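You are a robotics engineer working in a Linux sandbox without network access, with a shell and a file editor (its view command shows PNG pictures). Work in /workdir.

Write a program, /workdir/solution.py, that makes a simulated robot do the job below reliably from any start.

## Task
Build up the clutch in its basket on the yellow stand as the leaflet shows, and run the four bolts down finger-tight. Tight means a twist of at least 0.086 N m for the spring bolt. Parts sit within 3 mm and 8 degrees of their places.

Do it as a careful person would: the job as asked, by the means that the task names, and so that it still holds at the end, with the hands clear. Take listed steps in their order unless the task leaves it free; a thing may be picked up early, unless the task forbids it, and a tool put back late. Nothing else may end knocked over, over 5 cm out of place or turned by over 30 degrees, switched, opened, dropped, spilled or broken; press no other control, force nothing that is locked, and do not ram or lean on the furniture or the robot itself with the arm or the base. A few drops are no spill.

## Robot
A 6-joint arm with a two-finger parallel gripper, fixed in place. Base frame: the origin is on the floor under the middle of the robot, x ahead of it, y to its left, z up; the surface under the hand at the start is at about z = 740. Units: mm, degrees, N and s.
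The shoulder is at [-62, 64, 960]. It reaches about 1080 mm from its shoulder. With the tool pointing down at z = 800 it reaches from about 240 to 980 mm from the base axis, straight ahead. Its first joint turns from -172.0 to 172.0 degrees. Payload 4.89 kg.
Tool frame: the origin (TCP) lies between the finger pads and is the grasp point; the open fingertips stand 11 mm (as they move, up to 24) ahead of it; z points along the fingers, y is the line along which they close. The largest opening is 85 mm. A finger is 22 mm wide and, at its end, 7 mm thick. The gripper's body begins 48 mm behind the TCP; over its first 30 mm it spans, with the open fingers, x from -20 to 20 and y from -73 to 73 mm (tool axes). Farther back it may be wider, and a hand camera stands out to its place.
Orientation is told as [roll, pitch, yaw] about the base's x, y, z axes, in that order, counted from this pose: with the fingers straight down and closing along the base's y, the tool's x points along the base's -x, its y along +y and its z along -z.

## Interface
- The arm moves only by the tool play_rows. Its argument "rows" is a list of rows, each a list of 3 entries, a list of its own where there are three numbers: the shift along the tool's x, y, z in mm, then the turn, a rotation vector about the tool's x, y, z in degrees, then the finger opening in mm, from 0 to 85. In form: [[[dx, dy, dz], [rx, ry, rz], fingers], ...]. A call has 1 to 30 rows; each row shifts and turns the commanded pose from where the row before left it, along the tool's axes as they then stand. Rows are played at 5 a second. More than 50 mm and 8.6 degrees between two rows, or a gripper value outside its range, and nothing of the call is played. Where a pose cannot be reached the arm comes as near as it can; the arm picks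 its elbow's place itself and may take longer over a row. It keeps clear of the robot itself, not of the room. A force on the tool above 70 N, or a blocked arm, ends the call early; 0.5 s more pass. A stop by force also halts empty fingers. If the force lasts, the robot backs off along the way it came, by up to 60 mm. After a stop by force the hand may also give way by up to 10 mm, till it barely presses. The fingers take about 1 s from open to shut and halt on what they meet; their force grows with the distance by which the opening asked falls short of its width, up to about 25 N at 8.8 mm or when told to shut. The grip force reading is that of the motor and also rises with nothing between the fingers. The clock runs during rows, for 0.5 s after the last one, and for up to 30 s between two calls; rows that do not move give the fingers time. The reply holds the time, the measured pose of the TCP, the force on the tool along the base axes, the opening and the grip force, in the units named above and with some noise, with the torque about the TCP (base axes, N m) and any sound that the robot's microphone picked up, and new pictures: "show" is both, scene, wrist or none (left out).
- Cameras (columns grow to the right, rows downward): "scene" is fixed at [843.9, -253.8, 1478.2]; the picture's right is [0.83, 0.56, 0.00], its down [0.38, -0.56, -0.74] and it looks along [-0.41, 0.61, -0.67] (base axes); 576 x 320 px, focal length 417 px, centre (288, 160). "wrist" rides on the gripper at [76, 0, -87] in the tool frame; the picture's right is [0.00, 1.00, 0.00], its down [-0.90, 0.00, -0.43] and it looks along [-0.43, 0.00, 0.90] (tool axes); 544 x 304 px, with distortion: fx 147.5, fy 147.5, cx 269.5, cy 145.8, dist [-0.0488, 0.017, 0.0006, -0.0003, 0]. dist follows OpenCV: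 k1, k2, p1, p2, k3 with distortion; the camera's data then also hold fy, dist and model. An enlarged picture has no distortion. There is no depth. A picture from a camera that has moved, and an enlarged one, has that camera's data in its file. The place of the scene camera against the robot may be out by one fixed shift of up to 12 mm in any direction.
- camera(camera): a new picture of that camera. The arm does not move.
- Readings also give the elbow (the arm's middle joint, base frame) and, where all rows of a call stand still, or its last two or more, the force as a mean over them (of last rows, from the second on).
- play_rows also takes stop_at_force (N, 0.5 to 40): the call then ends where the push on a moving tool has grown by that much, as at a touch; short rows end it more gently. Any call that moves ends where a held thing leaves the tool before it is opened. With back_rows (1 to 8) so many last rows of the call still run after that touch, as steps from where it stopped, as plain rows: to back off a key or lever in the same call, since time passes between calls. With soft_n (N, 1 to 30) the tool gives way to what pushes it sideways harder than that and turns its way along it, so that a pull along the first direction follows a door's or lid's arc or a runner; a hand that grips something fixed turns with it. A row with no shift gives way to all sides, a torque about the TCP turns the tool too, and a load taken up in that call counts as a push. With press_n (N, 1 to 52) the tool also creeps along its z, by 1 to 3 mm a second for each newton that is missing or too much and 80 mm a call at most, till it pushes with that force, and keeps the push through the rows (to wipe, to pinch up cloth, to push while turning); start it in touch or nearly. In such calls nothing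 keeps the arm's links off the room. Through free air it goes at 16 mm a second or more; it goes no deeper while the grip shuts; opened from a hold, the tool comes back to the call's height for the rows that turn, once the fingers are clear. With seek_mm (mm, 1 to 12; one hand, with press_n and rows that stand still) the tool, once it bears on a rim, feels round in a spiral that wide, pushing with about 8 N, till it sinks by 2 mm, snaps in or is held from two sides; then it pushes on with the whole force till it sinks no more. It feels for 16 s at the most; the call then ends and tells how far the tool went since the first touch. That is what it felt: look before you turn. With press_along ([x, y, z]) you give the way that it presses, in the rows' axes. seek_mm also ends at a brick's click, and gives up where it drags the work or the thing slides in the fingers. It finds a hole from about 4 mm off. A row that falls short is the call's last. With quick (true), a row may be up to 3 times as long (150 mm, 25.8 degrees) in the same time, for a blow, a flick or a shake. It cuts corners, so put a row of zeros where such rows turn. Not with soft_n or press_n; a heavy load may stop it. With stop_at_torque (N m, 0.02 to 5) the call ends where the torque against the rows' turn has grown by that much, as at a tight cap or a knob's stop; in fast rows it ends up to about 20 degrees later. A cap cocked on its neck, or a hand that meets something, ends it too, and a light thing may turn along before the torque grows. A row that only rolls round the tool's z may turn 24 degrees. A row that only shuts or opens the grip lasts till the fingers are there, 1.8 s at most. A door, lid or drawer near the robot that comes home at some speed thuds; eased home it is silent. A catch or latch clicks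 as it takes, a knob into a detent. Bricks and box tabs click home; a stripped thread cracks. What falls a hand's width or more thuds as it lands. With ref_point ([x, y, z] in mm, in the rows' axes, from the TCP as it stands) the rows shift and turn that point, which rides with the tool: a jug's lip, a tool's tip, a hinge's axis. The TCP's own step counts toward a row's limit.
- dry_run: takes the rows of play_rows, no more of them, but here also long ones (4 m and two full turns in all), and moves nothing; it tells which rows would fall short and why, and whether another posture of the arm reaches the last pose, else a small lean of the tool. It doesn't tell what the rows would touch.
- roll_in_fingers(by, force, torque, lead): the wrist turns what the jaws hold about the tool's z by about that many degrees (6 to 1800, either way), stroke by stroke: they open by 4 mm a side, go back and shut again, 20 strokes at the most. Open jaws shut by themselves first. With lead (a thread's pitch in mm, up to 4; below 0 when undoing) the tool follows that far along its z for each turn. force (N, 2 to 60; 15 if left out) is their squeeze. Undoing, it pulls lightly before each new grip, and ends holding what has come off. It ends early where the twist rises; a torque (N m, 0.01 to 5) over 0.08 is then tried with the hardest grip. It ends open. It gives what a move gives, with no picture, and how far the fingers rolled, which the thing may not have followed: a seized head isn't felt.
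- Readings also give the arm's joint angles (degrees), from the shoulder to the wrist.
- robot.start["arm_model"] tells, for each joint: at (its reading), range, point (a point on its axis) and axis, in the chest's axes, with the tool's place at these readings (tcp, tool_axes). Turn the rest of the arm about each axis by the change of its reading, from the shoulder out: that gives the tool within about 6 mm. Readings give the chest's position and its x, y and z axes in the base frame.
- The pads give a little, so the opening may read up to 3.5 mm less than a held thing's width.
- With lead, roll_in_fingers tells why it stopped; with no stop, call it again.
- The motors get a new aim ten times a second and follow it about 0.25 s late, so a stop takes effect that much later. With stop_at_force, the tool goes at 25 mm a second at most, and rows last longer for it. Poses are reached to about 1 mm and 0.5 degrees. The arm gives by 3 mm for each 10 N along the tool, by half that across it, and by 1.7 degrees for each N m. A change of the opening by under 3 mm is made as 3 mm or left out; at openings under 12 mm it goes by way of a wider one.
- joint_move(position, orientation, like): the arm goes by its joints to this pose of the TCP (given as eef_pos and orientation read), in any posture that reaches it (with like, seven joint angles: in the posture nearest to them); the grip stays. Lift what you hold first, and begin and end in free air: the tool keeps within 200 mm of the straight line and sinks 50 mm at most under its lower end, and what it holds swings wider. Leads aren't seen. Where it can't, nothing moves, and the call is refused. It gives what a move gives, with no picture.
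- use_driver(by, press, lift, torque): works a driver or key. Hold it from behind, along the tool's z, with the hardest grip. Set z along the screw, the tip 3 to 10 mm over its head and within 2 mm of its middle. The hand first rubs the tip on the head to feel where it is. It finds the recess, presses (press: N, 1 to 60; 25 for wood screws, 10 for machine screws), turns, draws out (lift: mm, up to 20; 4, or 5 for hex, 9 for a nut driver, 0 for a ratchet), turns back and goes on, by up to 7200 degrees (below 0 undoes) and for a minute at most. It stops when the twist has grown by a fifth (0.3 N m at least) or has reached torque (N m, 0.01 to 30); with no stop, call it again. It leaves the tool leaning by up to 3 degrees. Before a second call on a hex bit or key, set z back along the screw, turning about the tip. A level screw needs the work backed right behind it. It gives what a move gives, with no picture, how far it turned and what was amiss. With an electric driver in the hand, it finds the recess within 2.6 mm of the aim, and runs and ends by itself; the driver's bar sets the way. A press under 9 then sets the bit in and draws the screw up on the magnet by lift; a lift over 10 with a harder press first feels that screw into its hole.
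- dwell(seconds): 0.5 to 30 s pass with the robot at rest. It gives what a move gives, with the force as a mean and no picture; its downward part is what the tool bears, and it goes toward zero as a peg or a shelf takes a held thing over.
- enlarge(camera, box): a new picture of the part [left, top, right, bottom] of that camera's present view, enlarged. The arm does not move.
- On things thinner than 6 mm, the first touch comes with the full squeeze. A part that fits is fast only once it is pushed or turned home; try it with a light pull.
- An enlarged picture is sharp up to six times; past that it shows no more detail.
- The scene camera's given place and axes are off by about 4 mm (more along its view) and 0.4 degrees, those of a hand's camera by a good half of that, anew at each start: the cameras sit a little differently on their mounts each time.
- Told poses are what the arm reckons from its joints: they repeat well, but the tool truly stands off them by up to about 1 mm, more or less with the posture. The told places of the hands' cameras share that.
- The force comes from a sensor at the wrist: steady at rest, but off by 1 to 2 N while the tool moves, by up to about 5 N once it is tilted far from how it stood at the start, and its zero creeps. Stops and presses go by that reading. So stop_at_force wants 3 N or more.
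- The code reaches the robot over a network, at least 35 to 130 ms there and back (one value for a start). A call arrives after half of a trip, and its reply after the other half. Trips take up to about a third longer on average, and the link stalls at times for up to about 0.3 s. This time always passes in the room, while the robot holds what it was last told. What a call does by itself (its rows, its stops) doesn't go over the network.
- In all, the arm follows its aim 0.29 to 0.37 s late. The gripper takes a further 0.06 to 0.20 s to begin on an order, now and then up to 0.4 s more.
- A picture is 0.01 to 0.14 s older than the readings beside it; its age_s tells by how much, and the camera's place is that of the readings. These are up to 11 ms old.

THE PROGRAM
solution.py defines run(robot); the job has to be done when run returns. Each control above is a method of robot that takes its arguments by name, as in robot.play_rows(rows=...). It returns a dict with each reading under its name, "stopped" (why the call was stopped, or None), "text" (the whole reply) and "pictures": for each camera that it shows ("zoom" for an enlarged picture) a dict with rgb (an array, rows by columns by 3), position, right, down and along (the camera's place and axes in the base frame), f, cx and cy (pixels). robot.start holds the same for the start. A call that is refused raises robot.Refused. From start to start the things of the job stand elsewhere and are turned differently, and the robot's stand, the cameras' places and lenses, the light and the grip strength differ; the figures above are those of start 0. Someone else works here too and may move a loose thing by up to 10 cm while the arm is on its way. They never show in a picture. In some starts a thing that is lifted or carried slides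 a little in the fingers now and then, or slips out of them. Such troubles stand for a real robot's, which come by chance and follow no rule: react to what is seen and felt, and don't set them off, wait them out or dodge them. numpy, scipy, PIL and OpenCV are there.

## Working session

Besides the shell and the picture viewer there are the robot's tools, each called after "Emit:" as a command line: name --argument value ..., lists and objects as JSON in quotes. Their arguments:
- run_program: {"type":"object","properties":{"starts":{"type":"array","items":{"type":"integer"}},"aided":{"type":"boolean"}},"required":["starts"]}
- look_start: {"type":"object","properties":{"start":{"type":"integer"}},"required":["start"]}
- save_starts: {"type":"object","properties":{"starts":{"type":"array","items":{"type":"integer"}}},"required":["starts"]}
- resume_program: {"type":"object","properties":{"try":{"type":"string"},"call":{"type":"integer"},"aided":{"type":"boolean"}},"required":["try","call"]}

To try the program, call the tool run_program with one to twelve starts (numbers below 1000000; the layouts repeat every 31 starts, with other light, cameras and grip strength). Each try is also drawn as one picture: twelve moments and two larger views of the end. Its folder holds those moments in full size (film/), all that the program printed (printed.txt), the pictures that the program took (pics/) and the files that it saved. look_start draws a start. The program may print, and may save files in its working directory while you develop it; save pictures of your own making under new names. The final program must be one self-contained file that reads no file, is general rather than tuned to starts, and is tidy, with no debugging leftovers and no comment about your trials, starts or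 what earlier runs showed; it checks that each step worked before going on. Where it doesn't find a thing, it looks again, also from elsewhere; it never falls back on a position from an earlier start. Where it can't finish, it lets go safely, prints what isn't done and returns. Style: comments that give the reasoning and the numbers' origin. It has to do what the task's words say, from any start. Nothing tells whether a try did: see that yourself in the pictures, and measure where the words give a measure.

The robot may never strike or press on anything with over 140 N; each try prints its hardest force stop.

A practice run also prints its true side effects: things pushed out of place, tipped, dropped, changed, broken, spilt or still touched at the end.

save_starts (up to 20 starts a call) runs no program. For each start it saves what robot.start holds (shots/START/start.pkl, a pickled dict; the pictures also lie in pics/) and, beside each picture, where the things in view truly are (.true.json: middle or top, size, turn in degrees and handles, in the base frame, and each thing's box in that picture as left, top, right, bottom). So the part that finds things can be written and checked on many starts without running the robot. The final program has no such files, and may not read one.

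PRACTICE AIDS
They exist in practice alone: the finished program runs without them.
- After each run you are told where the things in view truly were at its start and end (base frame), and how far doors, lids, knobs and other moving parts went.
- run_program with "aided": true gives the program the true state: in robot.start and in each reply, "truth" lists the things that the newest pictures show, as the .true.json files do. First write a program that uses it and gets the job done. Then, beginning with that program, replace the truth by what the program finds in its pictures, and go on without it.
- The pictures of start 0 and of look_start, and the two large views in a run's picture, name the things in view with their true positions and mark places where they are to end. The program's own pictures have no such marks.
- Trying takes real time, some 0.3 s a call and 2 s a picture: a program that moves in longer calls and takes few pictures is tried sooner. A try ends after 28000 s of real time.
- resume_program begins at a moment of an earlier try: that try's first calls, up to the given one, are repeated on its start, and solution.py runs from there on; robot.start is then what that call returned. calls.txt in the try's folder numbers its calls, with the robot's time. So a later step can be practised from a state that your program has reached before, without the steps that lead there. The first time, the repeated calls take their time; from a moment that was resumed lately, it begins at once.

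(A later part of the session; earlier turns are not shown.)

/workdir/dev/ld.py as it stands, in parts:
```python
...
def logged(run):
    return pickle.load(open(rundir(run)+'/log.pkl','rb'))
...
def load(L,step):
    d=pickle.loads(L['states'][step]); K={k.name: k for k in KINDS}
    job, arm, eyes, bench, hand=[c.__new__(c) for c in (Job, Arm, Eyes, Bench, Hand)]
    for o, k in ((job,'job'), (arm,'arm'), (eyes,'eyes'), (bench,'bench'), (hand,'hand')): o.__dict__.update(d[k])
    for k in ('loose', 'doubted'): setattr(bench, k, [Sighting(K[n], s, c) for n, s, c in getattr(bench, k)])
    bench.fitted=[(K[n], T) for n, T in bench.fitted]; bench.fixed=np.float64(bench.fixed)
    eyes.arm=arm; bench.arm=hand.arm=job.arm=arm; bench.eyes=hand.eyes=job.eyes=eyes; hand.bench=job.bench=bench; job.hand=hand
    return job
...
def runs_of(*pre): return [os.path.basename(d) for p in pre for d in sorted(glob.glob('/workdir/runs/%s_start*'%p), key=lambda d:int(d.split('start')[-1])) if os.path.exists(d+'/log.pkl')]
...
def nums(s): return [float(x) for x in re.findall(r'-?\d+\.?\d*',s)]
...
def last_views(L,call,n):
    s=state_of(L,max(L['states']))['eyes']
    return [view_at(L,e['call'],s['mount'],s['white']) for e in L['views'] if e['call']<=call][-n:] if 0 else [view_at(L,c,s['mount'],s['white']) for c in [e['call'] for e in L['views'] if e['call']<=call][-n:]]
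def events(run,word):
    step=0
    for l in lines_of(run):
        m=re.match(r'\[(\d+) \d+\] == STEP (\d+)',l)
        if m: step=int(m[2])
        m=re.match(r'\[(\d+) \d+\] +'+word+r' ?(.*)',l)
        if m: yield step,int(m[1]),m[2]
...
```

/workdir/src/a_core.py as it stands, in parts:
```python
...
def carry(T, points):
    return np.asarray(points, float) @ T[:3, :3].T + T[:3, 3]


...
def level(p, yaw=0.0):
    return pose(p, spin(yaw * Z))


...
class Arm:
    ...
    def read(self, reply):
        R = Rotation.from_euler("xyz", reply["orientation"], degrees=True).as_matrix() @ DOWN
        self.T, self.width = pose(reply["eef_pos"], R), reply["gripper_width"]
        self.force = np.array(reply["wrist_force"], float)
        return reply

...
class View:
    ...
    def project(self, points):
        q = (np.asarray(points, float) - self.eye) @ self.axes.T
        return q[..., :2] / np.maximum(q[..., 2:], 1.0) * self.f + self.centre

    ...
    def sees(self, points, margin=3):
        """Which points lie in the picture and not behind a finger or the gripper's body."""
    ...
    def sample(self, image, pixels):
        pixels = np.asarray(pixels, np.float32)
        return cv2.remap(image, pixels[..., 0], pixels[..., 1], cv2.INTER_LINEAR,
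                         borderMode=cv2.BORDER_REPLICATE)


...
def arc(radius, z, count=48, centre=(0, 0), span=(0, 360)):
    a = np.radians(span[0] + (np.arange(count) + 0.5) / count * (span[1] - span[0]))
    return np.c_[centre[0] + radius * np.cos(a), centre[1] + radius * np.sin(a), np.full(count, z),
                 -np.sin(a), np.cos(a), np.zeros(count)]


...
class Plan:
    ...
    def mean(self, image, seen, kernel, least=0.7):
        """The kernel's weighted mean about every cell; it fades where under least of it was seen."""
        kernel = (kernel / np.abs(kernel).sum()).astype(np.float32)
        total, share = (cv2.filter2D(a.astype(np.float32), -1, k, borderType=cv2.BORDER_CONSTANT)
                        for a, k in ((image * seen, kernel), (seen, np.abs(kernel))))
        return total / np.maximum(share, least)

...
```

```bash
cd /workdir; cat src/d_job.py
```

```text
# ---------------------------------------------------------------- taking up and putting down

LEANS = (-62.0, 42.0)      # farther over, the gripper's body or the camera comes down on the bench
ROOM = 3.0                 # more room than this round the fingers is no gain
HOVER = 24.0               # from this high the camera sees past a held part to what lies under it


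def lowest_finger(R, width):
    """The height of the fingers' lowest corner over the TCP, with the tool's axes at R."""
    boxes = hand_boxes(width)
    return np.minimum(boxes[:, 0] * R[2], boxes[:, 1] * R[2]).sum(1).min()


def ways_to_rest(grip):
    """[(rank, lean)]: the hand's leans at which a held small part can be set down in one of its
    rests. The last way leaves it as it lay."""
    kind, ways = grip.kind, []
    upright = np.degrees(np.arctan2(-grip.H[0, 2], -grip.H[2, 2]))
    for (rank, rest), side in product(enumerate(() if grip.rough else kind.rests), (-1, 1)):
        wanted = wrap(upright + side * rest)
        lean = float(np.clip(wanted, *LEANS))
        if abs(lean - wanted) < 3.5:
            R = pointing(0, lean)
            if lowest_finger(R, grip.width) > (carry(grip.H, kind.body) @ R[2]).min() + 0.8:
                ways.append((rank, lean))
    return ways + [(len(kind.rests), np.degrees(np.arctan2(-grip.tool[2, 0], -grip.tool[2, 2])))]


class Hand:
    def __init__(self, bench):
        self.bench, self.arm, self.eyes = bench, bench.arm, bench.eyes
        self.held = None       # the Grip in use
        self.missed = []       # tool poses that got no hold

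    def fetch(self, kind):
        """Ends holding such a part so that it can be fitted. One that lies badly is first set down
        better on a free spot; a bolt that stands on its head needs that twice."""
        bench = self.bench
        if not any(s.kind is kind for s in bench.loose):
            bench.survey()
        sighting = max((s for s in bench.loose if s.kind is kind), key=lambda s: s.score, default=None)
        if sighting is None:
            raise Trouble("no %s is in sight" % kind.name)
        for _ in range(5):
            bench.loose.remove(sighting)
            self.pick(self.choose_grip(kind, *self.inspect(sighting)))
            if self.held.for_seat:
                return
            sighting = self.set_down()
        raise Trouble("the %s does not come to lie well" % kind.name)

    def inspect(self, sighting):
        kind, bench = sighting.kind, self.bench
        views = bench.close_views(sighting.spot, kind.window)
        T, share = kind.locate(views, sighting.spot, bench.ground)
        if share < 0.6:
            bench.doubted.append(sighting)
            raise Trouble("no %s is where one was seen" % kind.name)
        if isinstance(kind, Disc) and tilt_of(T) < 2.5:
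            T = level(T[:3, 3], yaw_of(T))
        return T, views

    def choose_grip(self, kind, T, views):
        """The best hold with room for the hand. One that needs a change of grip counts much less."""
        bench, middle, options = self.bench, carry(T, kind.middle), []
        points = np.vstack([bench.neighbours(kind, T, views), bench.obstacles(
            middle, lambda s: isinstance(s.kind, Turned) and apart(s.spot, middle) < kind.window - 12)])
        for grip in kind.grips(T) + kind.rough_grips(T):
            merit = grip.merit - 0.3 * self.twist(grip.tool) - 3 * sum(
                np.linalg.norm(tool[:3, 3] - grip.tool[:3, 3]) < 6
                and np.linalg.norm(spin_of(tool[:3, :3].T @ grip.tool[:3, :3])) < 20 for tool in self.missed)
            if not grip.for_seat:
                merit -= 4 + 5 * min(ways_to_rest(grip))[0]
            options.append((merit, grip))
        best, chosen = -np.inf, None
        for merit, grip in sorted(options, key=lambda option: -option[0]):
            if merit + ROOM <= best:
                break
            if self.arm.reaches(shifted(grip.tool, 32 * Z)):
                room = bench.clearance(grip.tool, (grip.width, grip.opening), points)
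                if room > 0 and merit + min(room, ROOM) > best:
                    best, chosen = merit + min(room, ROOM), grip
        if chosen is None:
            bench.doubted.append(Sighting(kind, middle, 0.0))
            raise Trouble("there is no room to grip the %s" % kind.name)
        return chosen

    def twist(self, tool):
        """How far the wrist is turned from the middle of its range, in quarter turns."""
        return abs(wrap(bearing(tool[:3, 1]) - 90 - self.arm.azimuth(tool[:3, 3]))) / 90

    def pick(self, grip):
        """A last look from just above shows whether the part is still there, and takes out
        the error that the arm has in this posture."""
        arm, kind = self.arm, grip.kind
        up = grip.part[:3, 2] if isinstance(kind, Disc) else Z
        self.missed.append(grip.tool)
        arm.opening = max(grip.opening, 40.0)
        self.bench.travel(shifted(grip.tool, 32 * up))
        middle = carry(grip.part, kind.middle)
        view = self.eyes.look(middle, kind.radius + 14)
        T, share = max((kind.refit([view], grip.part @ level((0, 0, 0), roll), [2, 2, 0.1, 0.3, 0.3, 0.5])
                        for roll in kind.rolls), key=lambda t: t[1])
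        if share < 0.45:
            raise Trouble("the %s has moved" % kind.name)
        tool = shifted(grip.tool, carry(T, kind.middle) - middle)
        arm.opening = grip.opening
        arm.move_exactly(shifted(tool, 24 * up))
        touched = arm.feel(((tool[:3, 3] - arm.p) @ up - grip.beyond) * up)
        left = (arm.p - tool[:3, 3]) @ up
        if touched and left > 1.5:
            raise Trouble("the fingers met something on their way to the %s" % kind.name)
        grip.H = shifted(grip.H, -left * up @ tool[:3, :3])
        if not (3 if grip.rough else grip.width - 3.5) < arm.fingers(0) < grip.width + 3.5:
            raise Trouble("the fingers did not close on the %s" % kind.name)
        self.missed.pop()
        self.held, grip.width = grip, arm.width
        arm.rise(24, step=6)

    def in_hand(self, view):
        """Takes the held part's pose from a picture, since it shifts as the fingers shut and may slide."""
        grip, arm = self.held, self.arm
        if abs(arm.width - grip.width) > 3.5:
            raise Trouble("the %s has slipped" % grip.kind.name)
        pads, fits = pose((tip_reach(grip.width) - 4) * Z), []
        for swings in ((0,), (-7, 7, -14, 14, -22, 22)):
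            for turn, shift, roll in product(swings, (0, -1.5, 1.5, -3, 3, -5, 5), grip.kind.rolls):
                slid = pads @ pose(shift * X, spin(turn * Y)) @ inverse(pads) @ grip.H @ level((0, 0, 0), roll)
                T, share = grip.kind.snap([view], arm.T @ slid, [1.5, 1.5, 0.7, 1.5, 1.5, 8])
                fits.append((share - 0.01 * abs(shift) - 0.004 * abs(turn), T))
            share, T = max(fits, key=lambda t: t[0])
            if share > 0.68:
                break
        if share < 0.45:
            raise Trouble("the %s has slid in the fingers" % grip.kind.name)
        before, grip.H = grip.H, inverse(arm.T) @ T
        if angle_between(before[:3, 2], grip.H[:3, 2]) > 6:
            raise Trouble("the %s has swung in the fingers" % grip.kind.name)
        self.share = share

    def let_go(self, by=7.0):
        """Opens just enough and rises straight up."""
        arm, self.held = self.arm, None
        arm.fingers(arm.width + by)
        arm.rise(28)

    def resting_place(self):
        """The tool pose that sets the held small part down, with room to take it up again."""
        grip, bench, options = self.held, self.bench, []
        kind = grip.kind
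        rank, lean = min(ways_to_rest(grip), key=lambda way: (way[0], abs(way[1])))
        for spot in bench.free_spots(self.bench.stand[:3, 3]):
            points = bench.obstacles(spot)
            for yaw in range(0, 360, 30):
                T = pose(R=pointing(yaw, lean)) @ grip.H
                T = shifted(T, spot - [*carry(T, kind.middle)[:2], carry(T, kind.body)[:, 2].min()])
                R = pointing(bearing(T[:3, 2]), -50) if tilt_of(T) > 20 else pointing(self.arm.azimuth(spot))
                tools = [T @ inverse(grip.H), pose(spot + 14 * Z - 22 * R[:, 2], R)]
                room = min(bench.clearance(shifted(tool, up * Z), [26.0], points) for tool in tools for up in (2, 35))
                options.append((min(room, 8) - max(map(self.twist, tools)) - apart(spot, self.arm.p) / 300, tools[0]))
        merit, tool = max(options, key=lambda option: option[0], default=(-np.inf, None))
        if merit < -6:
            raise Trouble("there is no free spot for the %s" % kind.name)
        return tool

    def set_down(self):
        """Puts a small part on a free spot and a large one back where it was."""
        arm, grip = self.arm, self.held
        kind = grip.kind
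        tool = grip.part @ inverse(grip.H) if isinstance(kind, Disc) else self.resting_place()
        self.bench.travel(shifted(tool, HOVER * Z))
        if not arm.feel(-(HOVER - 3) * Z):
            arm.feel(-9 * Z, force=3.0, step=1.0)
        sighting = Sighting(kind, carry(arm.T @ grip.H, kind.middle), 2.0)
        self.bench.loose.append(sighting)
        self.let_go()
        return sighting

    def recover(self):
        """Gets the hand up and empty after a mishap."""
        arm = self.arm
        arm.play([], rest=3)
        if self.held and arm.width < 1.5:
            self.held = None
        if not self.held and arm.opening == 0:
            arm.fingers(arm.width + 7 if arm.width > 1.5 else 14)
        arm.rise(max(0.0, CRUISE - arm.p[2]), step=12)
        if self.held:
            self.set_down()

    # ---- fitting

    def aim(self, goals, height, mark, window):
        """Brings the held part that high over one of the goals and returns the goal as a picture
        from there shows it. mark = (pose, edges) of what the part is to go on. Goals and mark
        are given in the stand's frame."""
        grip, bench = self.held, self.bench

        def hover(goal):
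            return shifted(bench.stand @ goal, height * Z) @ inverse(grip.H)
        for _ in range(2):
            goal = max(goals, key=lambda goal: min(bench.clearance(hover(goal), [grip.opening], bench.leaflet), 10)
                       - self.twist(hover(goal)))
            bench.travel(hover(goal))
            view = self.eyes.look(carry(bench.stand @ goal, 0.7 * height * Z), window)
            self.in_hand(view)
            T, share = fit([view], mark[1], bench.stand @ mark[0], [1.5, 1.5, 0.01, 0.01, 0.01, 0.3], (3, 1.5, 0.6))
            if share > 0.35:
                return T @ inverse(mark[0]) @ goal
            bench.follow_stand()
        raise Trouble("the %s's place can't be made out" % grip.kind.name)

    def insert(self, goals, entry, mark, window, slack=4.0, beyond=4.0, seek=0.0):
        """Lowers the held part to a goal, whose guide it meets entry mm higher up. Where it
        stops over slack mm short, it feels round for the guide, up to seek mm to the sides.
        Returns the part's pose in the stand's frame."""
        arm, grip = self.arm, self.held
        for _ in range(2):
            tool = self.aim(goals, entry + HOVER, mark, window) @ inverse(grip.H)
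            arm.move_exactly(shifted(tool, (entry + 8) * Z))
            arm.feel((tool[2, 3] - beyond - arm.p[2]) * Z, step=3.0)
            if seek and arm.p[2] - tool[2, 3] > slack:
                arm.seek(seek)
            if arm.p[2] - tool[2, 3] <= slack and arm.width > grip.width - 3.5:
                return inverse(self.bench.stand) @ arm.T @ grip.H
            arm.rise(tool[2, 3] + entry + 8 - arm.p[2], step=5)
        raise Trouble("the %s does not go on" % grip.kind.name)


# ---------------------------------------------------------------- the job
# Poses in the clutch are given in the stand's frame.

STAND_MARK = (np.eye(4), STAND_EDGES)


def turns(T, step):
    return [T @ level((0, 0, 0), yaw) for yaw in range(0, 360, step)]


class Job:
    def __init__(self, robot):
        self.arm = Arm(robot)
        self.eyes = Eyes(self.arm)
        self.bench = Bench(self.arm, self.eyes)
        self.hand = Hand(self.bench)
        self.hub = self.plate = self.bolt = None

    def steps(self):
        """In the leaflet's order."""
        steps = [("find the stand", self.bench.find_stand), ("find the parts", self.bench.survey),
                 ("fit the thrust washer", self.fit_washer), ("fit the hub", self.fit_hub)]
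        height = FLOOR + WASHER.height + HUB.face
        for kind in (FRICTION, STEEL, FRICTION, STEEL, FRICTION):
            steps.append(("fit a " + kind.name, partial(self.fit_ring, kind, height)))
            height += kind.height
        steps += [("fit the pressure plate", partial(self.fit_plate, height)),
                  ("find the small parts", self.bench.survey)]
        steps += [("fit a spring", partial(self.fit_spring, post)) for post in range(4)]
        for post in (0, 2, 1, 3):
            steps += [("set a bolt in its post", partial(self.set_bolt, post)),
                      ("run a bolt down", partial(self.run_down, post))]
        return steps + [("fit the lifter pin", self.fit_pin)]

    def at_post(self, post, z):
        """A pose on that post's axis, z over the hub's underside, with x along the posts' circle."""
        return self.hub @ level(POSTS[post] + z * Z, bearing(POSTS[post]) + 90)

    def look_in(self, radius, height):
        """Two views into the basket."""
        bench, views = self.bench, []
        point = carry(bench.stand, height * Z)
        for turn in (-45, 45):
            yaw = self.arm.azimuth(point) + turn
            self.arm.opening = 85.0
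            bench.travel(bench.camera_at(np.append(point[:2], EYE_LEVEL + 10) - 45 * heading(yaw), yaw))
            views.append(self.eyes.look(point, radius))
        return views

    def confirm(self, kind, seat, views, within=3.0):
        """Books the part as fitted if the views show it on its seat, and returns its pose."""
        bench = self.bench
        T = bench.stand @ seat
        seen, share = max((kind.refit(views, T @ level((0, 0, 0), roll), [2, 2, 1.5, 1, 1, 6]) for roll in kind.rolls),
                          key=lambda t: t[1])
        if share < 0.4 or abs(seen[2, 3] - T[2, 3]) > within:
            raise Trouble("the %s is not seen in its place" % kind.name)
        seen = inverse(bench.stand) @ seen
        bench.fitted.append((kind, level([*seen[:2, 3], seat[2, 3]], yaw_of(seen))))
        return bench.fitted[-1][1]

    def fit_washer(self):
        self.hand.fetch(WASHER)
        # The fingertips reach the floor first, which leaves the washer up to 2 mm over it.
        self.hand.insert(turns(pose((FLOOR + 1) * Z), 45), SHAFT_TOP - FLOOR, STAND_MARK, 100)
        self.hand.let_go()
        self.confirm(WASHER, pose(FLOOR * Z), self.look_in(35, FLOOR))

    def fit_hub(self):
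        self.hand.fetch(HUB)
        seat = pose((FLOOR + WASHER.height) * Z)
        T = self.hand.insert(turns(seat, 90), RIM - seat[2, 3], STAND_MARK, 100, seek=3)
        self.hand.let_go(9)
        self.hub = self.confirm(HUB, level(seat[:3, 3], yaw_of(T)), self.look_in(60, 55))

    def fit_ring(self, kind, height):
        """The fingers don't fit between hub and basket with a ring in them, so it is let go just over
        them, in line with the basket's slots (friction) or the hub's ribs (steel), and slides home.
        The inner finger has to be between two posts."""
        hand = self.hand
        hand.fetch(kind)
        H = hand.held.H
        guide, top = (np.eye(4), self.hub[2, 3] + DRUM_TOP) if kind is FRICTION else (self.hub, RIM)
        below = max(0.0, inverse(H)[2, 3] * -1 - lowest_finger(H[:3, :3].T, hand.held.width))
        turn = 45 * round(bearing(H[1, :3]) / 45)
        goal = level([*guide[:2, 3], top + 0.7 + below], yaw_of(guide) - turn)
        hand.insert(turns(goal, 90), 4, STAND_MARK, 100, slack=2.5, beyond=0.0)
        hand.let_go(6)
        self.confirm(kind, level([*guide[:2, 3], height], yaw_of(guide)), self.look_in(62, height))

    def fit_plate(self, height):
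        self.hand.fetch(PLATE)
        seat = level([*self.hub[:2, 3], height], yaw_of(self.hub))
        self.hand.insert(turns(seat, 90), self.hub[2, 3] + POST_TOP - height, STAND_MARK, 100, seek=3)
        self.hand.let_go()
        views, stand = self.look_in(60, 60), self.bench.stand
        self.plate = self.confirm(PLATE, seat, views)
        self.hub = inverse(stand) @ fit(views, POST_EDGES, stand @ self.hub, [1, 1, 0.01, 0.01, 0.01, 2], (2, 1, 0.5))[0]

    def post_mark(self, post):
        return self.at_post(post, POST_TOP), np.vstack([arc(3.15, 0, 24), arc(4.5, 0, 24)])

    def fit_spring(self, post):
        self.hand.fetch(SPRING)
        seat = self.at_post(post, 25)
        self.hand.insert(turns(seat, 180), POST_TOP - 25, self.post_mark(post), 32, slack=6, seek=3)
        self.hand.let_go()
        self.confirm(SPRING, seat, [self.eyes.look(carry(self.bench.stand @ seat, SPRING.middle), 25)])

    def set_bolt(self, post):
        self.hand.fetch(BOLT)
        goal = self.at_post(post, POST_TOP - 6)
        self.hand.insert(turns(goal, 180), 6, self.post_mark(post), 32, slack=3, seek=3)
        self.hand.let_go()
        self.bolt = self.confirm(BOLT, goal, [self.eyes.look(carry(self.bench.stand @ goal, BOLT.middle), 25)])

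    def run_down(self, post):
        arm = self.arm
        bolt = self.bench.stand @ level([*self.at_post(post, 0)[:2, 3], self.bolt[2, 3]], yaw_of(self.bolt))
        spot = carry(bolt, (18.5 + tip_reach(12)) * Z)
        azimuth = arm.azimuth(spot)
        tool = pose(spot, pointing(azimuth + wrap(yaw_of(bolt) - 90 - azimuth, 60)))
        arm.opening = 22.0
        self.bench.travel(shifted(tool, 24 * Z))
        arm.move_exactly(shifted(tool, 14 * Z))
        arm.feel(-14 * Z)
        for _ in range(7):
            reply = arm.read(arm.robot.roll_in_fingers(by=1800, force=15, torque=0.13, lead=1.0))
            if "rose to the torque" in (reply["stopped"] or ""):
                break
        arm.aim, arm.opening = arm.T, arm.width
        arm.rise(28)

    def fit_pin(self):
        self.hand.fetch(PIN)
        # The fingers pass between the bolts' heads but not their flanges, so the pin drops its last 8 mm.
        seat = shifted(self.plate, 10 * Z)
        self.hand.insert(turns(shifted(seat, 8 * Z), 90), 4, (self.plate, BOSS_EDGES), 32, slack=2.5, beyond=0.0, seek=3)
        self.hand.let_go(4)
        self.confirm(PIN, seat, self.look_in(25, 70))

    def attempt(self, step):
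        """Tries a step until it has worked; returns the last trouble if it never does."""
        trouble = None
        for _ in range(TRIES):
            try:
                if trouble:
                    print("Trying again: %s." % trouble)
                    self.hand.recover()
                return step()
            except (Trouble, self.arm.robot.Refused) as error:
                trouble = error
        return trouble

    def run(self):
        steps = self.steps()
        while steps:
            trouble = self.attempt(steps[0][1])
            if trouble:
                print("Stopped, as %s. Not done: %s." % (trouble, ", ".join(name for name, _ in steps)))
                self.attempt(self.hand.recover)
                break
            steps.pop(0)
        self.attempt(partial(self.arm.rise, 60, 25))


TRIES = 8


def run(robot):
    Job(robot).run()
```

```bash
cd /workdir; cat dev/wrap.py dev/build.py dev/ld.py dev/ed.py; ls; ls dev
```

```text
# ======== development wrapper ========
import pickle, time, base64, zlib, traceback
np.set_printoptions(suppress=True, precision=2, linewidth=200)
def show(T): return '%s y%.1f t%.1f' % (T[:3,3].round(1), yaw_of(T), tilt_of(T))
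NAMES={'hub':'clutch hub','spring':'clutch spring','bolt':'spring bolt'}
class Dbg:
    calls=0; t=0; truth=[]; views=[]; job=None; tag=''; states={}; stops=None; tp=0
def say(*a): print('[%d %.0f]' % (Dbg.calls, Dbg.t), *a, flush=True)
class Spy:
    def __init__(s, robot): s.r=robot; s.start=robot.start; s.Refused=robot.Refused
    def __getattr__(s, name):
        f=getattr(s.r, name)
        def call(**k):
            r=f(**k); Dbg.calls+=1; Dbg.t=r.get('time', Dbg.t) or Dbg.t
            t=r.get('truth')
            if t: Dbg.truth=t['things'] if isinstance(t, dict) else t
            if name in ('roll_in_fingers',): say('ROLL', r['stopped'], '|', r['eef_pos'], r['wrist_force'], r['wrist_torque'], r['gripper_width'], '|', ' / '.join(l for l in r['text'].split('\n') if not l.startswith(('time','eef','orient','wrist','grip','grasp','joint','elbow','chest','truth')))[:300])
            elif 'seek_mm' in k: say('SEEK', r['stopped'], r['eef_pos'], r['wrist_force'], '|', ' / '.join(l for l in r['text'].split('\n') if not l.startswith(('time','eef','orient','wrist','grip','grasp','joint','elbow','chest','truth','stop','mean')))[:300])
            elif r.get('stopped') and ('stop_at_force' not in k or 'left the' in r['stopped']): say('STOPPED', r['stopped'][:60], r['eef_pos'], 'of', len(k.get('rows', ())), 'since pick %.1f' % (Dbg.t-Dbg.tp))
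            if r.get('stops so far') != Dbg.stops: Dbg.stops=r.get('stops so far') or Dbg.stops; r.get('stops so far') and say('STOPS', Dbg.stops, r['stopped'])
            if name=='play_rows':
                for n in r:
                    if n.startswith('out of reach'): say('SHORT', r[n], r['eef_pos'], r['joint angles'])
            for l in r.get('text','').split('\n'):
                if l.lower().startswith(('sound','heard','micro')): say('SOUND', l[:100])
            return r
        return call
def true(kind, p):
    c=[t for t in Dbg.truth if t['name']==NAMES.get(kind.name, kind.name)]
    if not c: return ''
    t=min(c, key=lambda t: apart(t['centre'], p))
    return 'TRUE %s y%s t%s z%s' % (t['centre'], t['yaw'], t['tilt'], t['foot_top_z'])
def wrapm(cls, name, after=None, before=None):
    f=getattr(cls, name)
    def g(self, *a, **k):
        if before: before(self, *a, **k)
        r=f(self, *a, **k)
        if after: after(self, r, *a, **k)
        return r
    setattr(cls, name, g)
def keep(self, v, *a):
    Dbg.views.append(dict(call=Dbg.calls, png=cv2.imencode('.png', v.rgb)[1], f=v.f, centre=v.centre, told=v.told, hand=v.hand, opening=v.opening))
wrapm(Eyes, 'look', keep)
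wrapm(Bench, 'calibrate', lambda s, r: say('cal', show(s.stand), s.eyes.mount))
wrapm(Bench, 'survey', lambda s, r: say('survey', ' '.join('%s(%d,%d %.2f)' % (x.kind.name[:4], *x.spot[:2], x.score) for x in s.loose), 'leaflet' if len(s.leaflet) else 'NO LEAFLET'))
for c in (Disc, Turned):
    wrapm(c, 'locate', lambda s, r, v, near, g: say(' locate', s.name, near[:2].round(), '->', show(r[0]), 'mid', carry(r[0], s.height/2*Z).round(1), '%.2f' % r[1], true(s, r[0][:3,3])))
def lean_of(T): return np.degrees(np.arctan2(-T[2,0], -T[2,2]))
wrapm(Hand, 'choose_grip', lambda s, g, *a: say(' grip yaw %.0f lean %.0f w%.1f seat %s merit %.1f H' % (bearing(g.tool[:3,1])-90, lean_of(g.tool), g.width, g.for_seat, g.merit), g.H[:3,3].round(1), 'askew %.0f' % angle_between(g.H[:3,2], -Z)))
wrapm(Hand, 'pick', lambda s, r, g: (setattr(Dbg, 'tp', Dbg.t), say(' picked w%.1f' % s.arm.width)))
wrapm(Hand, 'set_down', lambda s, r: say(' set down', r.spot.round(1), 'lean %.0f' % lean_of(s.arm.T)))
def _b(s, v): Dbg.H=s.held.H.copy()
wrapm(Hand, 'in_hand', lambda s, r, v: say('  in hand moved', (s.held.H[:3,3]-Dbg.H[:3,3]).round(2), spin_of(s.held.H[:3,:3]@Dbg.H[:3,:3].T).round(1), 'share %.2f' % s.share, 'at', carry(s.arm.T@s.held.H, s.held.kind.height/2*Z).round(1), true(s.held.kind, s.arm.p)), _b)
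wrapm(Hand, 'aim', lambda s, r, goals, *a: say('  aim off', (r[:3,3]-(s.bench.stand@goals[0])[:3,3]).round(2), 'share %.2f' % Dbg.fshare))
wrapm(Hand, 'insert', lambda s, r, goals, *a, **k: say(' inserted', show(r), 'left %.1f' % (r[2,3]-goals[0][2,3])))
wrapm(Arm, 'feel', lambda s, r, by, **k: say('   feel', r, 'went %.1f of %.1f' % (np.linalg.norm(s.p-Dbg.p0), np.linalg.norm(by)), s.force) if r else None, lambda s, *a, **k: setattr(Dbg, 'p0', s.p))
wrapm(Bench, 'follow_stand', lambda s, r: say(' FOLLOWED stand', show(s.stand)))
TRIES=5
wrapm(Job, 'confirm', lambda s, r, kind, T, *a: say(' confirmed', kind.name, Dbg.last[2], '%.2f' % Dbg.share, true(kind, (s.bench.stand@T)[:3,3])))
def _r(s, r, views, T, *a): Dbg.share=r[1]; Dbg.last=(s.name, show(T), show(r[0]), round(r[1], 2))
for c in (Disc, Turned): wrapm(c, 'refit', _r)
_fit=fit
def fit(*a, **k):
    r=_fit(*a, **k); Dbg.fshare=r[1]; return r
def _t(s, *a): Exception.__init__(s, *a); say('TROUBLE', *a, '| last refit', getattr(Dbg, 'last', ''))
Trouble.__init__=_t
class Pk(pickle.Pickler):
    def persistent_id(s, o):
        if isinstance(o, (Disc, Turned)): return o.name
        if isinstance(o, Spy): return 'robot'
        if isinstance(o, (Job, Arm, Eyes, Bench, Hand, Sighting, Grip)): return None
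def dump_state(job):
    def plain(o): return {k: v for k, v in o.__dict__.items() if not isinstance(v, (Arm, Eyes, Bench, Hand, Spy)) and k != 'reply'}
    b=plain(job.bench)
    for k in ('loose', 'doubted'): b[k]=[(x.kind.name, x.spot.copy(), x.score) for x in b[k]]
    b['fitted']=[(k.name, T) for k, T in b['fitted']]; b['fixed']=np.float32(b['fixed'])
    return pickle.dumps(dict(job=plain(job), arm=plain(job.arm), eyes=plain(job.eyes), bench=b, hand=plain(job.hand), calls=Dbg.calls))
def load_state(blob, robot):
    d=pickle.loads(blob); K={k.name: k for k in KINDS}
    job, arm, eyes, bench, hand=[c.__new__(c) for c in (Job, Arm, Eyes, Bench, Hand)]
    for o, k in ((job,'job'), (arm,'arm'), (eyes,'eyes'), (bench,'bench'), (hand,'hand')): o.__dict__.update(d[k])
    for k in ('loose', 'doubted'): setattr(bench, k, [Sighting(K[n], s, c) for n, s, c in getattr(bench, k)])
    bench.fitted=[(K[n], T) for n, T in bench.fitted]; bench.fixed=np.float64(bench.fixed)
    arm.robot=robot; eyes.arm=arm; bench.arm=hand.arm=job.arm=arm; bench.eyes=hand.eyes=job.eyes=eyes; hand.bench=job.bench=bench; job.hand=hand
    Dbg.calls=d['calls']
    return job
def run(robot):
    robot=Spy(robot)
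    job=load_state(zlib.decompress(base64.b64decode(RESUME[1])), robot) if RESUME else Job(robot)
    first=RESUME[0] if RESUME else 0
    _steps=job.steps
    def steps():
        out=[]
        for i, (name, f) in enumerate(_steps()):
            def g(i=i, name=name, f=f):
                if i not in Dbg.states:
                    Dbg.states[i]=dump_state(job); say('== STEP', i, name, 'cpu %.0f' % time.process_time())
                return f()
            if first <= i < LAST: out.append((name, g))
        return out
    Job.steps=lambda s: steps()
    try: job.run()
    except Exception: traceback.print_exc(file=__import__('sys').stdout)
    say('END'); pickle.dump(dict(views=Dbg.views, states=Dbg.states), open('log.pkl', 'wb'))
#!/usr/bin/env python3
# build.py [final] | [last=N] [resume=run:step] [extra=file]
import sys,glob,pickle,base64,zlib
a=dict(x.split('=') if '=' in x else (x,1) for x in sys.argv[1:])
s=''.join(open(f).read() for f in sorted(glob.glob('/workdir/src/*.py')))
if 'final' not in a:
    s+=open('/workdir/dev/wrap.py').read(); R=None
    if 'resume' in a:
        run,step=a['resume'].split(':'); d=sorted(glob.glob('/workdir/runs/%s*'%run))[-1]
        b=pickle.load(open(d+'/log.pkl','rb'))['states'][int(step)]
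        R=(int(step),base64.b64encode(zlib.compress(b)).decode()); print(d,'call',pickle.loads(b)['calls'])
    s+='LAST=%s\nRESUME=%r\n'%(a.get('last',99),R)
    if 'extra' in a: s+=open(a['extra']).read()
open('/workdir/solution.py','w').write(s); compile(s,'s','exec'); print(len(s))
import glob,pickle,os
exec(''.join(open(f).read() for f in sorted(glob.glob('/workdir/src/*.py'))))
np.set_printoptions(suppress=True,precision=2,linewidth=160)
def rundir(run): return sorted(glob.glob('/workdir/runs/%s*'%run))[-1]
def show(T): return '%s yaw %.2f tilt %.2f'%(T[:3,3].round(2),yaw_of(T),tilt_of(T))
def draw(v,E,s=1,col=(0,255,0),im=None):
    if im is None: im=cv2.resize(v.rgb[:,:,::-1],None,fx=s,fy=s,interpolation=cv2.INTER_CUBIC)
    if len(E):
        for (u,w),ok in zip(v.project(E[:,:3]),v.sees(E[:,:3])):
            if abs(u)<5e3 and abs(w)<5e3: cv2.circle(im,(int((u+.5)*s),int((w+.5)*s)),1 if s>1 else 0,col if ok else (255,0,255),-1)
    return im
def grid(ims,cols,path='/tmp/a.png'):
    H=max(i.shape[0] for i in ims); W=max(i.shape[1] for i in ims); rows=(len(ims)+cols-1)//cols
    o=np.zeros((rows*H,cols*W,3),np.uint8)
    for k,i in enumerate(ims): o[k//cols*H:k//cols*H+i.shape[0],k%cols*W:k%cols*W+i.shape[1]]=i if i.ndim==3 else i[...,None]
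    cv2.imwrite(path,o)
def label(im,t): cv2.putText(im,str(t),(3,14),0,0.5,(0,255,255),1); return im
def data(name):
    return pickle.load(open('/workdir/runs/%s/log.pkl'%name,'rb'))
def view_of(e,mount=np.zeros(6),white=np.ones(3)): return View(e["pic"],mount,white,e["hand"],e["opening"])
SETS=['008_start%d'%s for s in (3,4,8,9,10,13)]
def truth_pose(t):
    return level([t['centre'][0],t['centre'][1],t['foot_top_z'][0]],t['yaw'])
def offline_cal(d):
    b=[t for t in d['known'] if t['name']=='clutch basket'][0]
    views=[view_of(e) for e in d['log'] if e['name'][:3]=='cal']; E=np.vstack([STAND_EDGES,SHAFT_EDGES])
    x=np.r_[np.zeros(6),b['centre'][:2],740,b['yaw']]
    for reach in (14,8,5,3,2,2):
        M=[]
        for v in views:
            v.mend(x[:6]); W=placed(level(x[6:9],x[9]),E); s=v.sees(W[:,:3]); t,n,f=find_edges(v,W[s],reach); M.append((v,E[s][f,:3],t[f],n[f]))
        def res(x):
            o=[x[:3]/3,x[3:6]/.3]
            for v,P,t,n in M: v.mend(x[:6]); o.append(((v.project(carry(level(x[6:9],x[9]),P))-t)*n).sum(1))
            return np.concatenate(o)
        r=least_squares(res,x,loss='cauchy',f_scale=max(.4,reach/6)); x=r.x
    v=views[0]; v.mend(x[:6]); B=level(x[6:9],x[9])
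    white=np.median(v.sample(v.smooth,v.project(carry(B,arc(30,26)[:,:3]))[None])[0],0)
    return x[:6],B,white
def logged(run):
    return pickle.load(open(rundir(run)+'/log.pkl','rb'))
def state_of(L,step):
    return pickle.loads(L['states'][step])
def view_at(L,call,mount=np.zeros(6),white=np.ones(3)):
    e=[e for e in L['views'] if e['call']<=call][-1]; told=e['told']
    return View(dict(rgb=cv2.imdecode(e['png'],1),f=e['f'],cx=e['centre'][0],cy=e['centre'][1],position=told[:3,3],right=told[:3,0],down=told[:3,1],along=told[:3,2]),mount,white,e['hand'],e['opening'])
def views_of(L,lo,hi):
    s=state_of(L,max(L['states']))['eyes']
    return [view_at(L,e['call'],s['mount'],s['white']) for e in L['views'] if lo<=e['call']<=hi]
def load(L,step):
    d=pickle.loads(L['states'][step]); K={k.name: k for k in KINDS}
    job, arm, eyes, bench, hand=[c.__new__(c) for c in (Job, Arm, Eyes, Bench, Hand)]
    for o, k in ((job,'job'), (arm,'arm'), (eyes,'eyes'), (bench,'bench'), (hand,'hand')): o.__dict__.update(d[k])
    for k in ('loose', 'doubted'): setattr(bench, k, [Sighting(K[n], s, c) for n, s, c in getattr(bench, k)])
    bench.fitted=[(K[n], T) for n, T in bench.fitted]; bench.fixed=np.float64(bench.fixed)
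    eyes.arm=arm; bench.arm=hand.arm=job.arm=arm; bench.eyes=hand.eyes=job.eyes=eyes; hand.bench=job.bench=bench; job.hand=hand
    return job
def bgr(v,s=1): return cv2.resize(v.rgb[:,:,::-1],None,fx=s,fy=s,interpolation=cv2.INTER_CUBIC)
import re
K={k.name:k for k in KINDS}
def runs_of(*pre): return [os.path.basename(d) for p in pre for d in sorted(glob.glob('/workdir/runs/%s_start*'%p), key=lambda d:int(d.split('start')[-1])) if os.path.exists(d+'/log.pkl')]
def lines_of(run):
    d='/workdir/runs/%s/'%run
    return open(d+('log.txt' if os.path.exists(d+'log.txt') else 'printed.txt')).read().split('\n')
def nums(s): return [float(x) for x in re.findall(r'-?\d+\.?\d*',s)]
def truth_of(l):
    m=re.search(r'TRUE \[(.*?)\] y(\S+) t(\S+) z\[(.*?)\]',l)
    return m and dict(c=np.array(nums(m[1])),yaw=float(m[2]) if m[2]!='None' else 0,tilt=float(m[3]) if m[3]!='None' else 0,z=nums(m[4]))
def last_views(L,call,n):
    s=state_of(L,max(L['states']))['eyes']
    return [view_at(L,e['call'],s['mount'],s['white']) for e in L['views'] if e['call']<=call][-n:] if 0 else [view_at(L,c,s['mount'],s['white']) for c in [e['call'] for e in L['views'] if e['call']<=call][-n:]]
def events(run,word):
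    step=0
    for l in lines_of(run):
        m=re.match(r'\[(\d+) \d+\] == STEP (\d+)',l)
        if m: step=int(m[2])
        m=re.match(r'\[(\d+) \d+\] +'+word+r' ?(.*)',l)
        if m: yield step,int(m[1]),m[2]
def case_view(c):
    e=c['e']; told=e['told']
    return View(dict(rgb=cv2.imdecode(e['png'],1),f=e['f'],cx=e['centre'][0],cy=e['centre'][1],position=told[:3,3],right=told[:3,0],down=told[:3,1],along=told[:3,2]),c['eyes']['mount'],c['eyes']['white'],e['hand'],e['opening'])
def nominal(c):
    n=nums(c['grip']); p=np.array(n[-4:-1]); a=np.radians(n[-1])*(1 if p[0]>0.65 and n[-1]>3 else 0)
    z=np.array([-np.sin(a),0,-np.cos(a)]); return pose(p,np.array([Y,np.cross(z,Y),z]).T)
import re,sys
def sub(path, old, new, count=1):
    s=open(path).read(); assert s.count(old)>=1, (path, old[:60]); assert count!=1 or s.count(old)==1, ('many', old[:60])
    open(path,'w').write(s.replace(old,new))
def between(path, a, b, new):
    s=open(path).read(); assert s.count(a)==1, ('start', a, s.count(a)); i=s.index(a); j=s.index(b,i+len(a)) if b else len(s)
    open(path,'w').write(s[:i]+new+s[j:])
A,B,C,D=['/workdir/src/'+f for f in ('a_core.py','b_parts.py','c_bench.py','d_job.py')]
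dev
pics
runs
shots
solution.py
src
start0
P0.pkl
aside.pkl
build.py
cal.pkl
e1.py
e2.py
e3.py
e4.py
e5.py
ed.py
ev_disc.py
geo.py
inhand.pkl
ld.py
lib0.py
m1.py
m2.py
m3.py
m4.py
m5.py
m6.py
mont.py
src_bak1
src_bak2
src_bak3
t_small.py
t_spot.py
wrap.py
x1.py
x2.py
```

```bash
cd /workdir; cp -r src dev/src_bak4; ls -lt dev | head -12; grep -l "9\.2" dev/*.py /tmp/*.py 2>/dev/null; ls -lt /tmp/*.py | head -20; python3 -c "
import pickle; print(pickle.load(open('dev/aside.pkl','rb')))"
```

```text
total 54360
drwxr-xr-x 2 agent agent     4096 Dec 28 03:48 src_bak4
-rw-r--r-- 1 agent agent      284 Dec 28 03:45 aside.pkl
-rw-r--r-- 1 agent agent      798 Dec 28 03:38 ev_disc.py
-rw-r--r-- 1 agent agent      501 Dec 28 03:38 ed.py
-rw-r--r-- 1 agent agent     5340 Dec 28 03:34 ld.py
-rw-r--r-- 1 agent agent 55524501 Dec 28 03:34 inhand.pkl
drwxr-xr-x 2 agent agent     4096 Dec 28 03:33 src_bak3
-rw-r--r-- 1 agent agent     7329 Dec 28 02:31 wrap.py
drwxr-xr-x 2 agent agent     4096 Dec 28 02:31 src_bak2
-rw-r--r-- 1 agent agent     1233 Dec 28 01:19 x2.py
-rw-r--r-- 1 agent agent     1530 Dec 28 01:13 x1.py
dev/m3.py
-rw-r--r-- 1 agent agent  878 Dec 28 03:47 /tmp/t.py
-rw-r--r-- 1 agent agent 5136 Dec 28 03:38 /tmp/e1.py
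-rw-r--r-- 1 agent agent  501 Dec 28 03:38 /tmp/ed.py
-rw-r--r-- 1 agent agent 1134 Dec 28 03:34 /tmp/ih.py
-rw-r--r-- 1 agent agent  879 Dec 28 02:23 /tmp/v.py
-rw-r--r-- 1 agent agent 1904 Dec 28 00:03 /tmp/m.py
{'015_start0': 0.9254682387559114, '015_start1': -0.06568755256432723, '015_start2': -0.7831604129391714, '017_start4': 1.1479430377529525, '017_start5': -0.9584149676458082, '017_start6': 1.3503222996781687, '017_start8': -0.5464426555637445, '017_start9': 0.79904119429807, '017_start11': 1.209728323668518, '017_start12': -0.7594599693074429, '017_start14': 1.5543112143747067, '017_start15': 0.9687617354925919}
```

```bash
cd /workdir; export OMP_NUM_THREADS=1; cat > /tmp/t.py <<'E'
exec(open('dev/ld.py').read())
import collections
def lin(views,T):
    P=carry(T,np.vstack([arc(r,3,64)[:,:3] for r in (45.5,47.7,50)]))
    x=np.concatenate([v.sample(v.hue['lining'],v.project(P)[None])[0][v.sees(P)] for v in views])
    return x.mean()
R=collections.defaultdict(list)
for run in runs_of('015','017'):
    L=logged(run)
    for w,n in (('locate',3),('confirmed',2)):
        for step,call,l in events(run,w):
            if not l.startswith(('friction','steel')): continue
            s=l.split('->')[1] if w=='locate' else l
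            a=nums(s); T=level(a[:3],a[3])
            if w=='locate' and a[8]<0.6: continue
            R[w,l[:5]].append(round(float(lin(last_views(L,call,n),T)),2))
for k,v in R.items(): print(k,len(v),np.sort(v)[[0,1,2,len(v)//2,-3,-2,-1]])
E
python3 /tmp/t.py
```

```text
('locate', 'frict') 49 [0.63 0.65 0.69 0.72 0.74 0.75 0.75]
('locate', 'steel') 28 [0. 0. 0. 0. 0. 0. 0.]
('confirmed', 'frict') 38 [0.65 0.65 0.66 0.72 0.75 0.75 0.75]
('confirmed', 'steel') 25 [0. 0. 0. 0. 0. 0. 0.]
```

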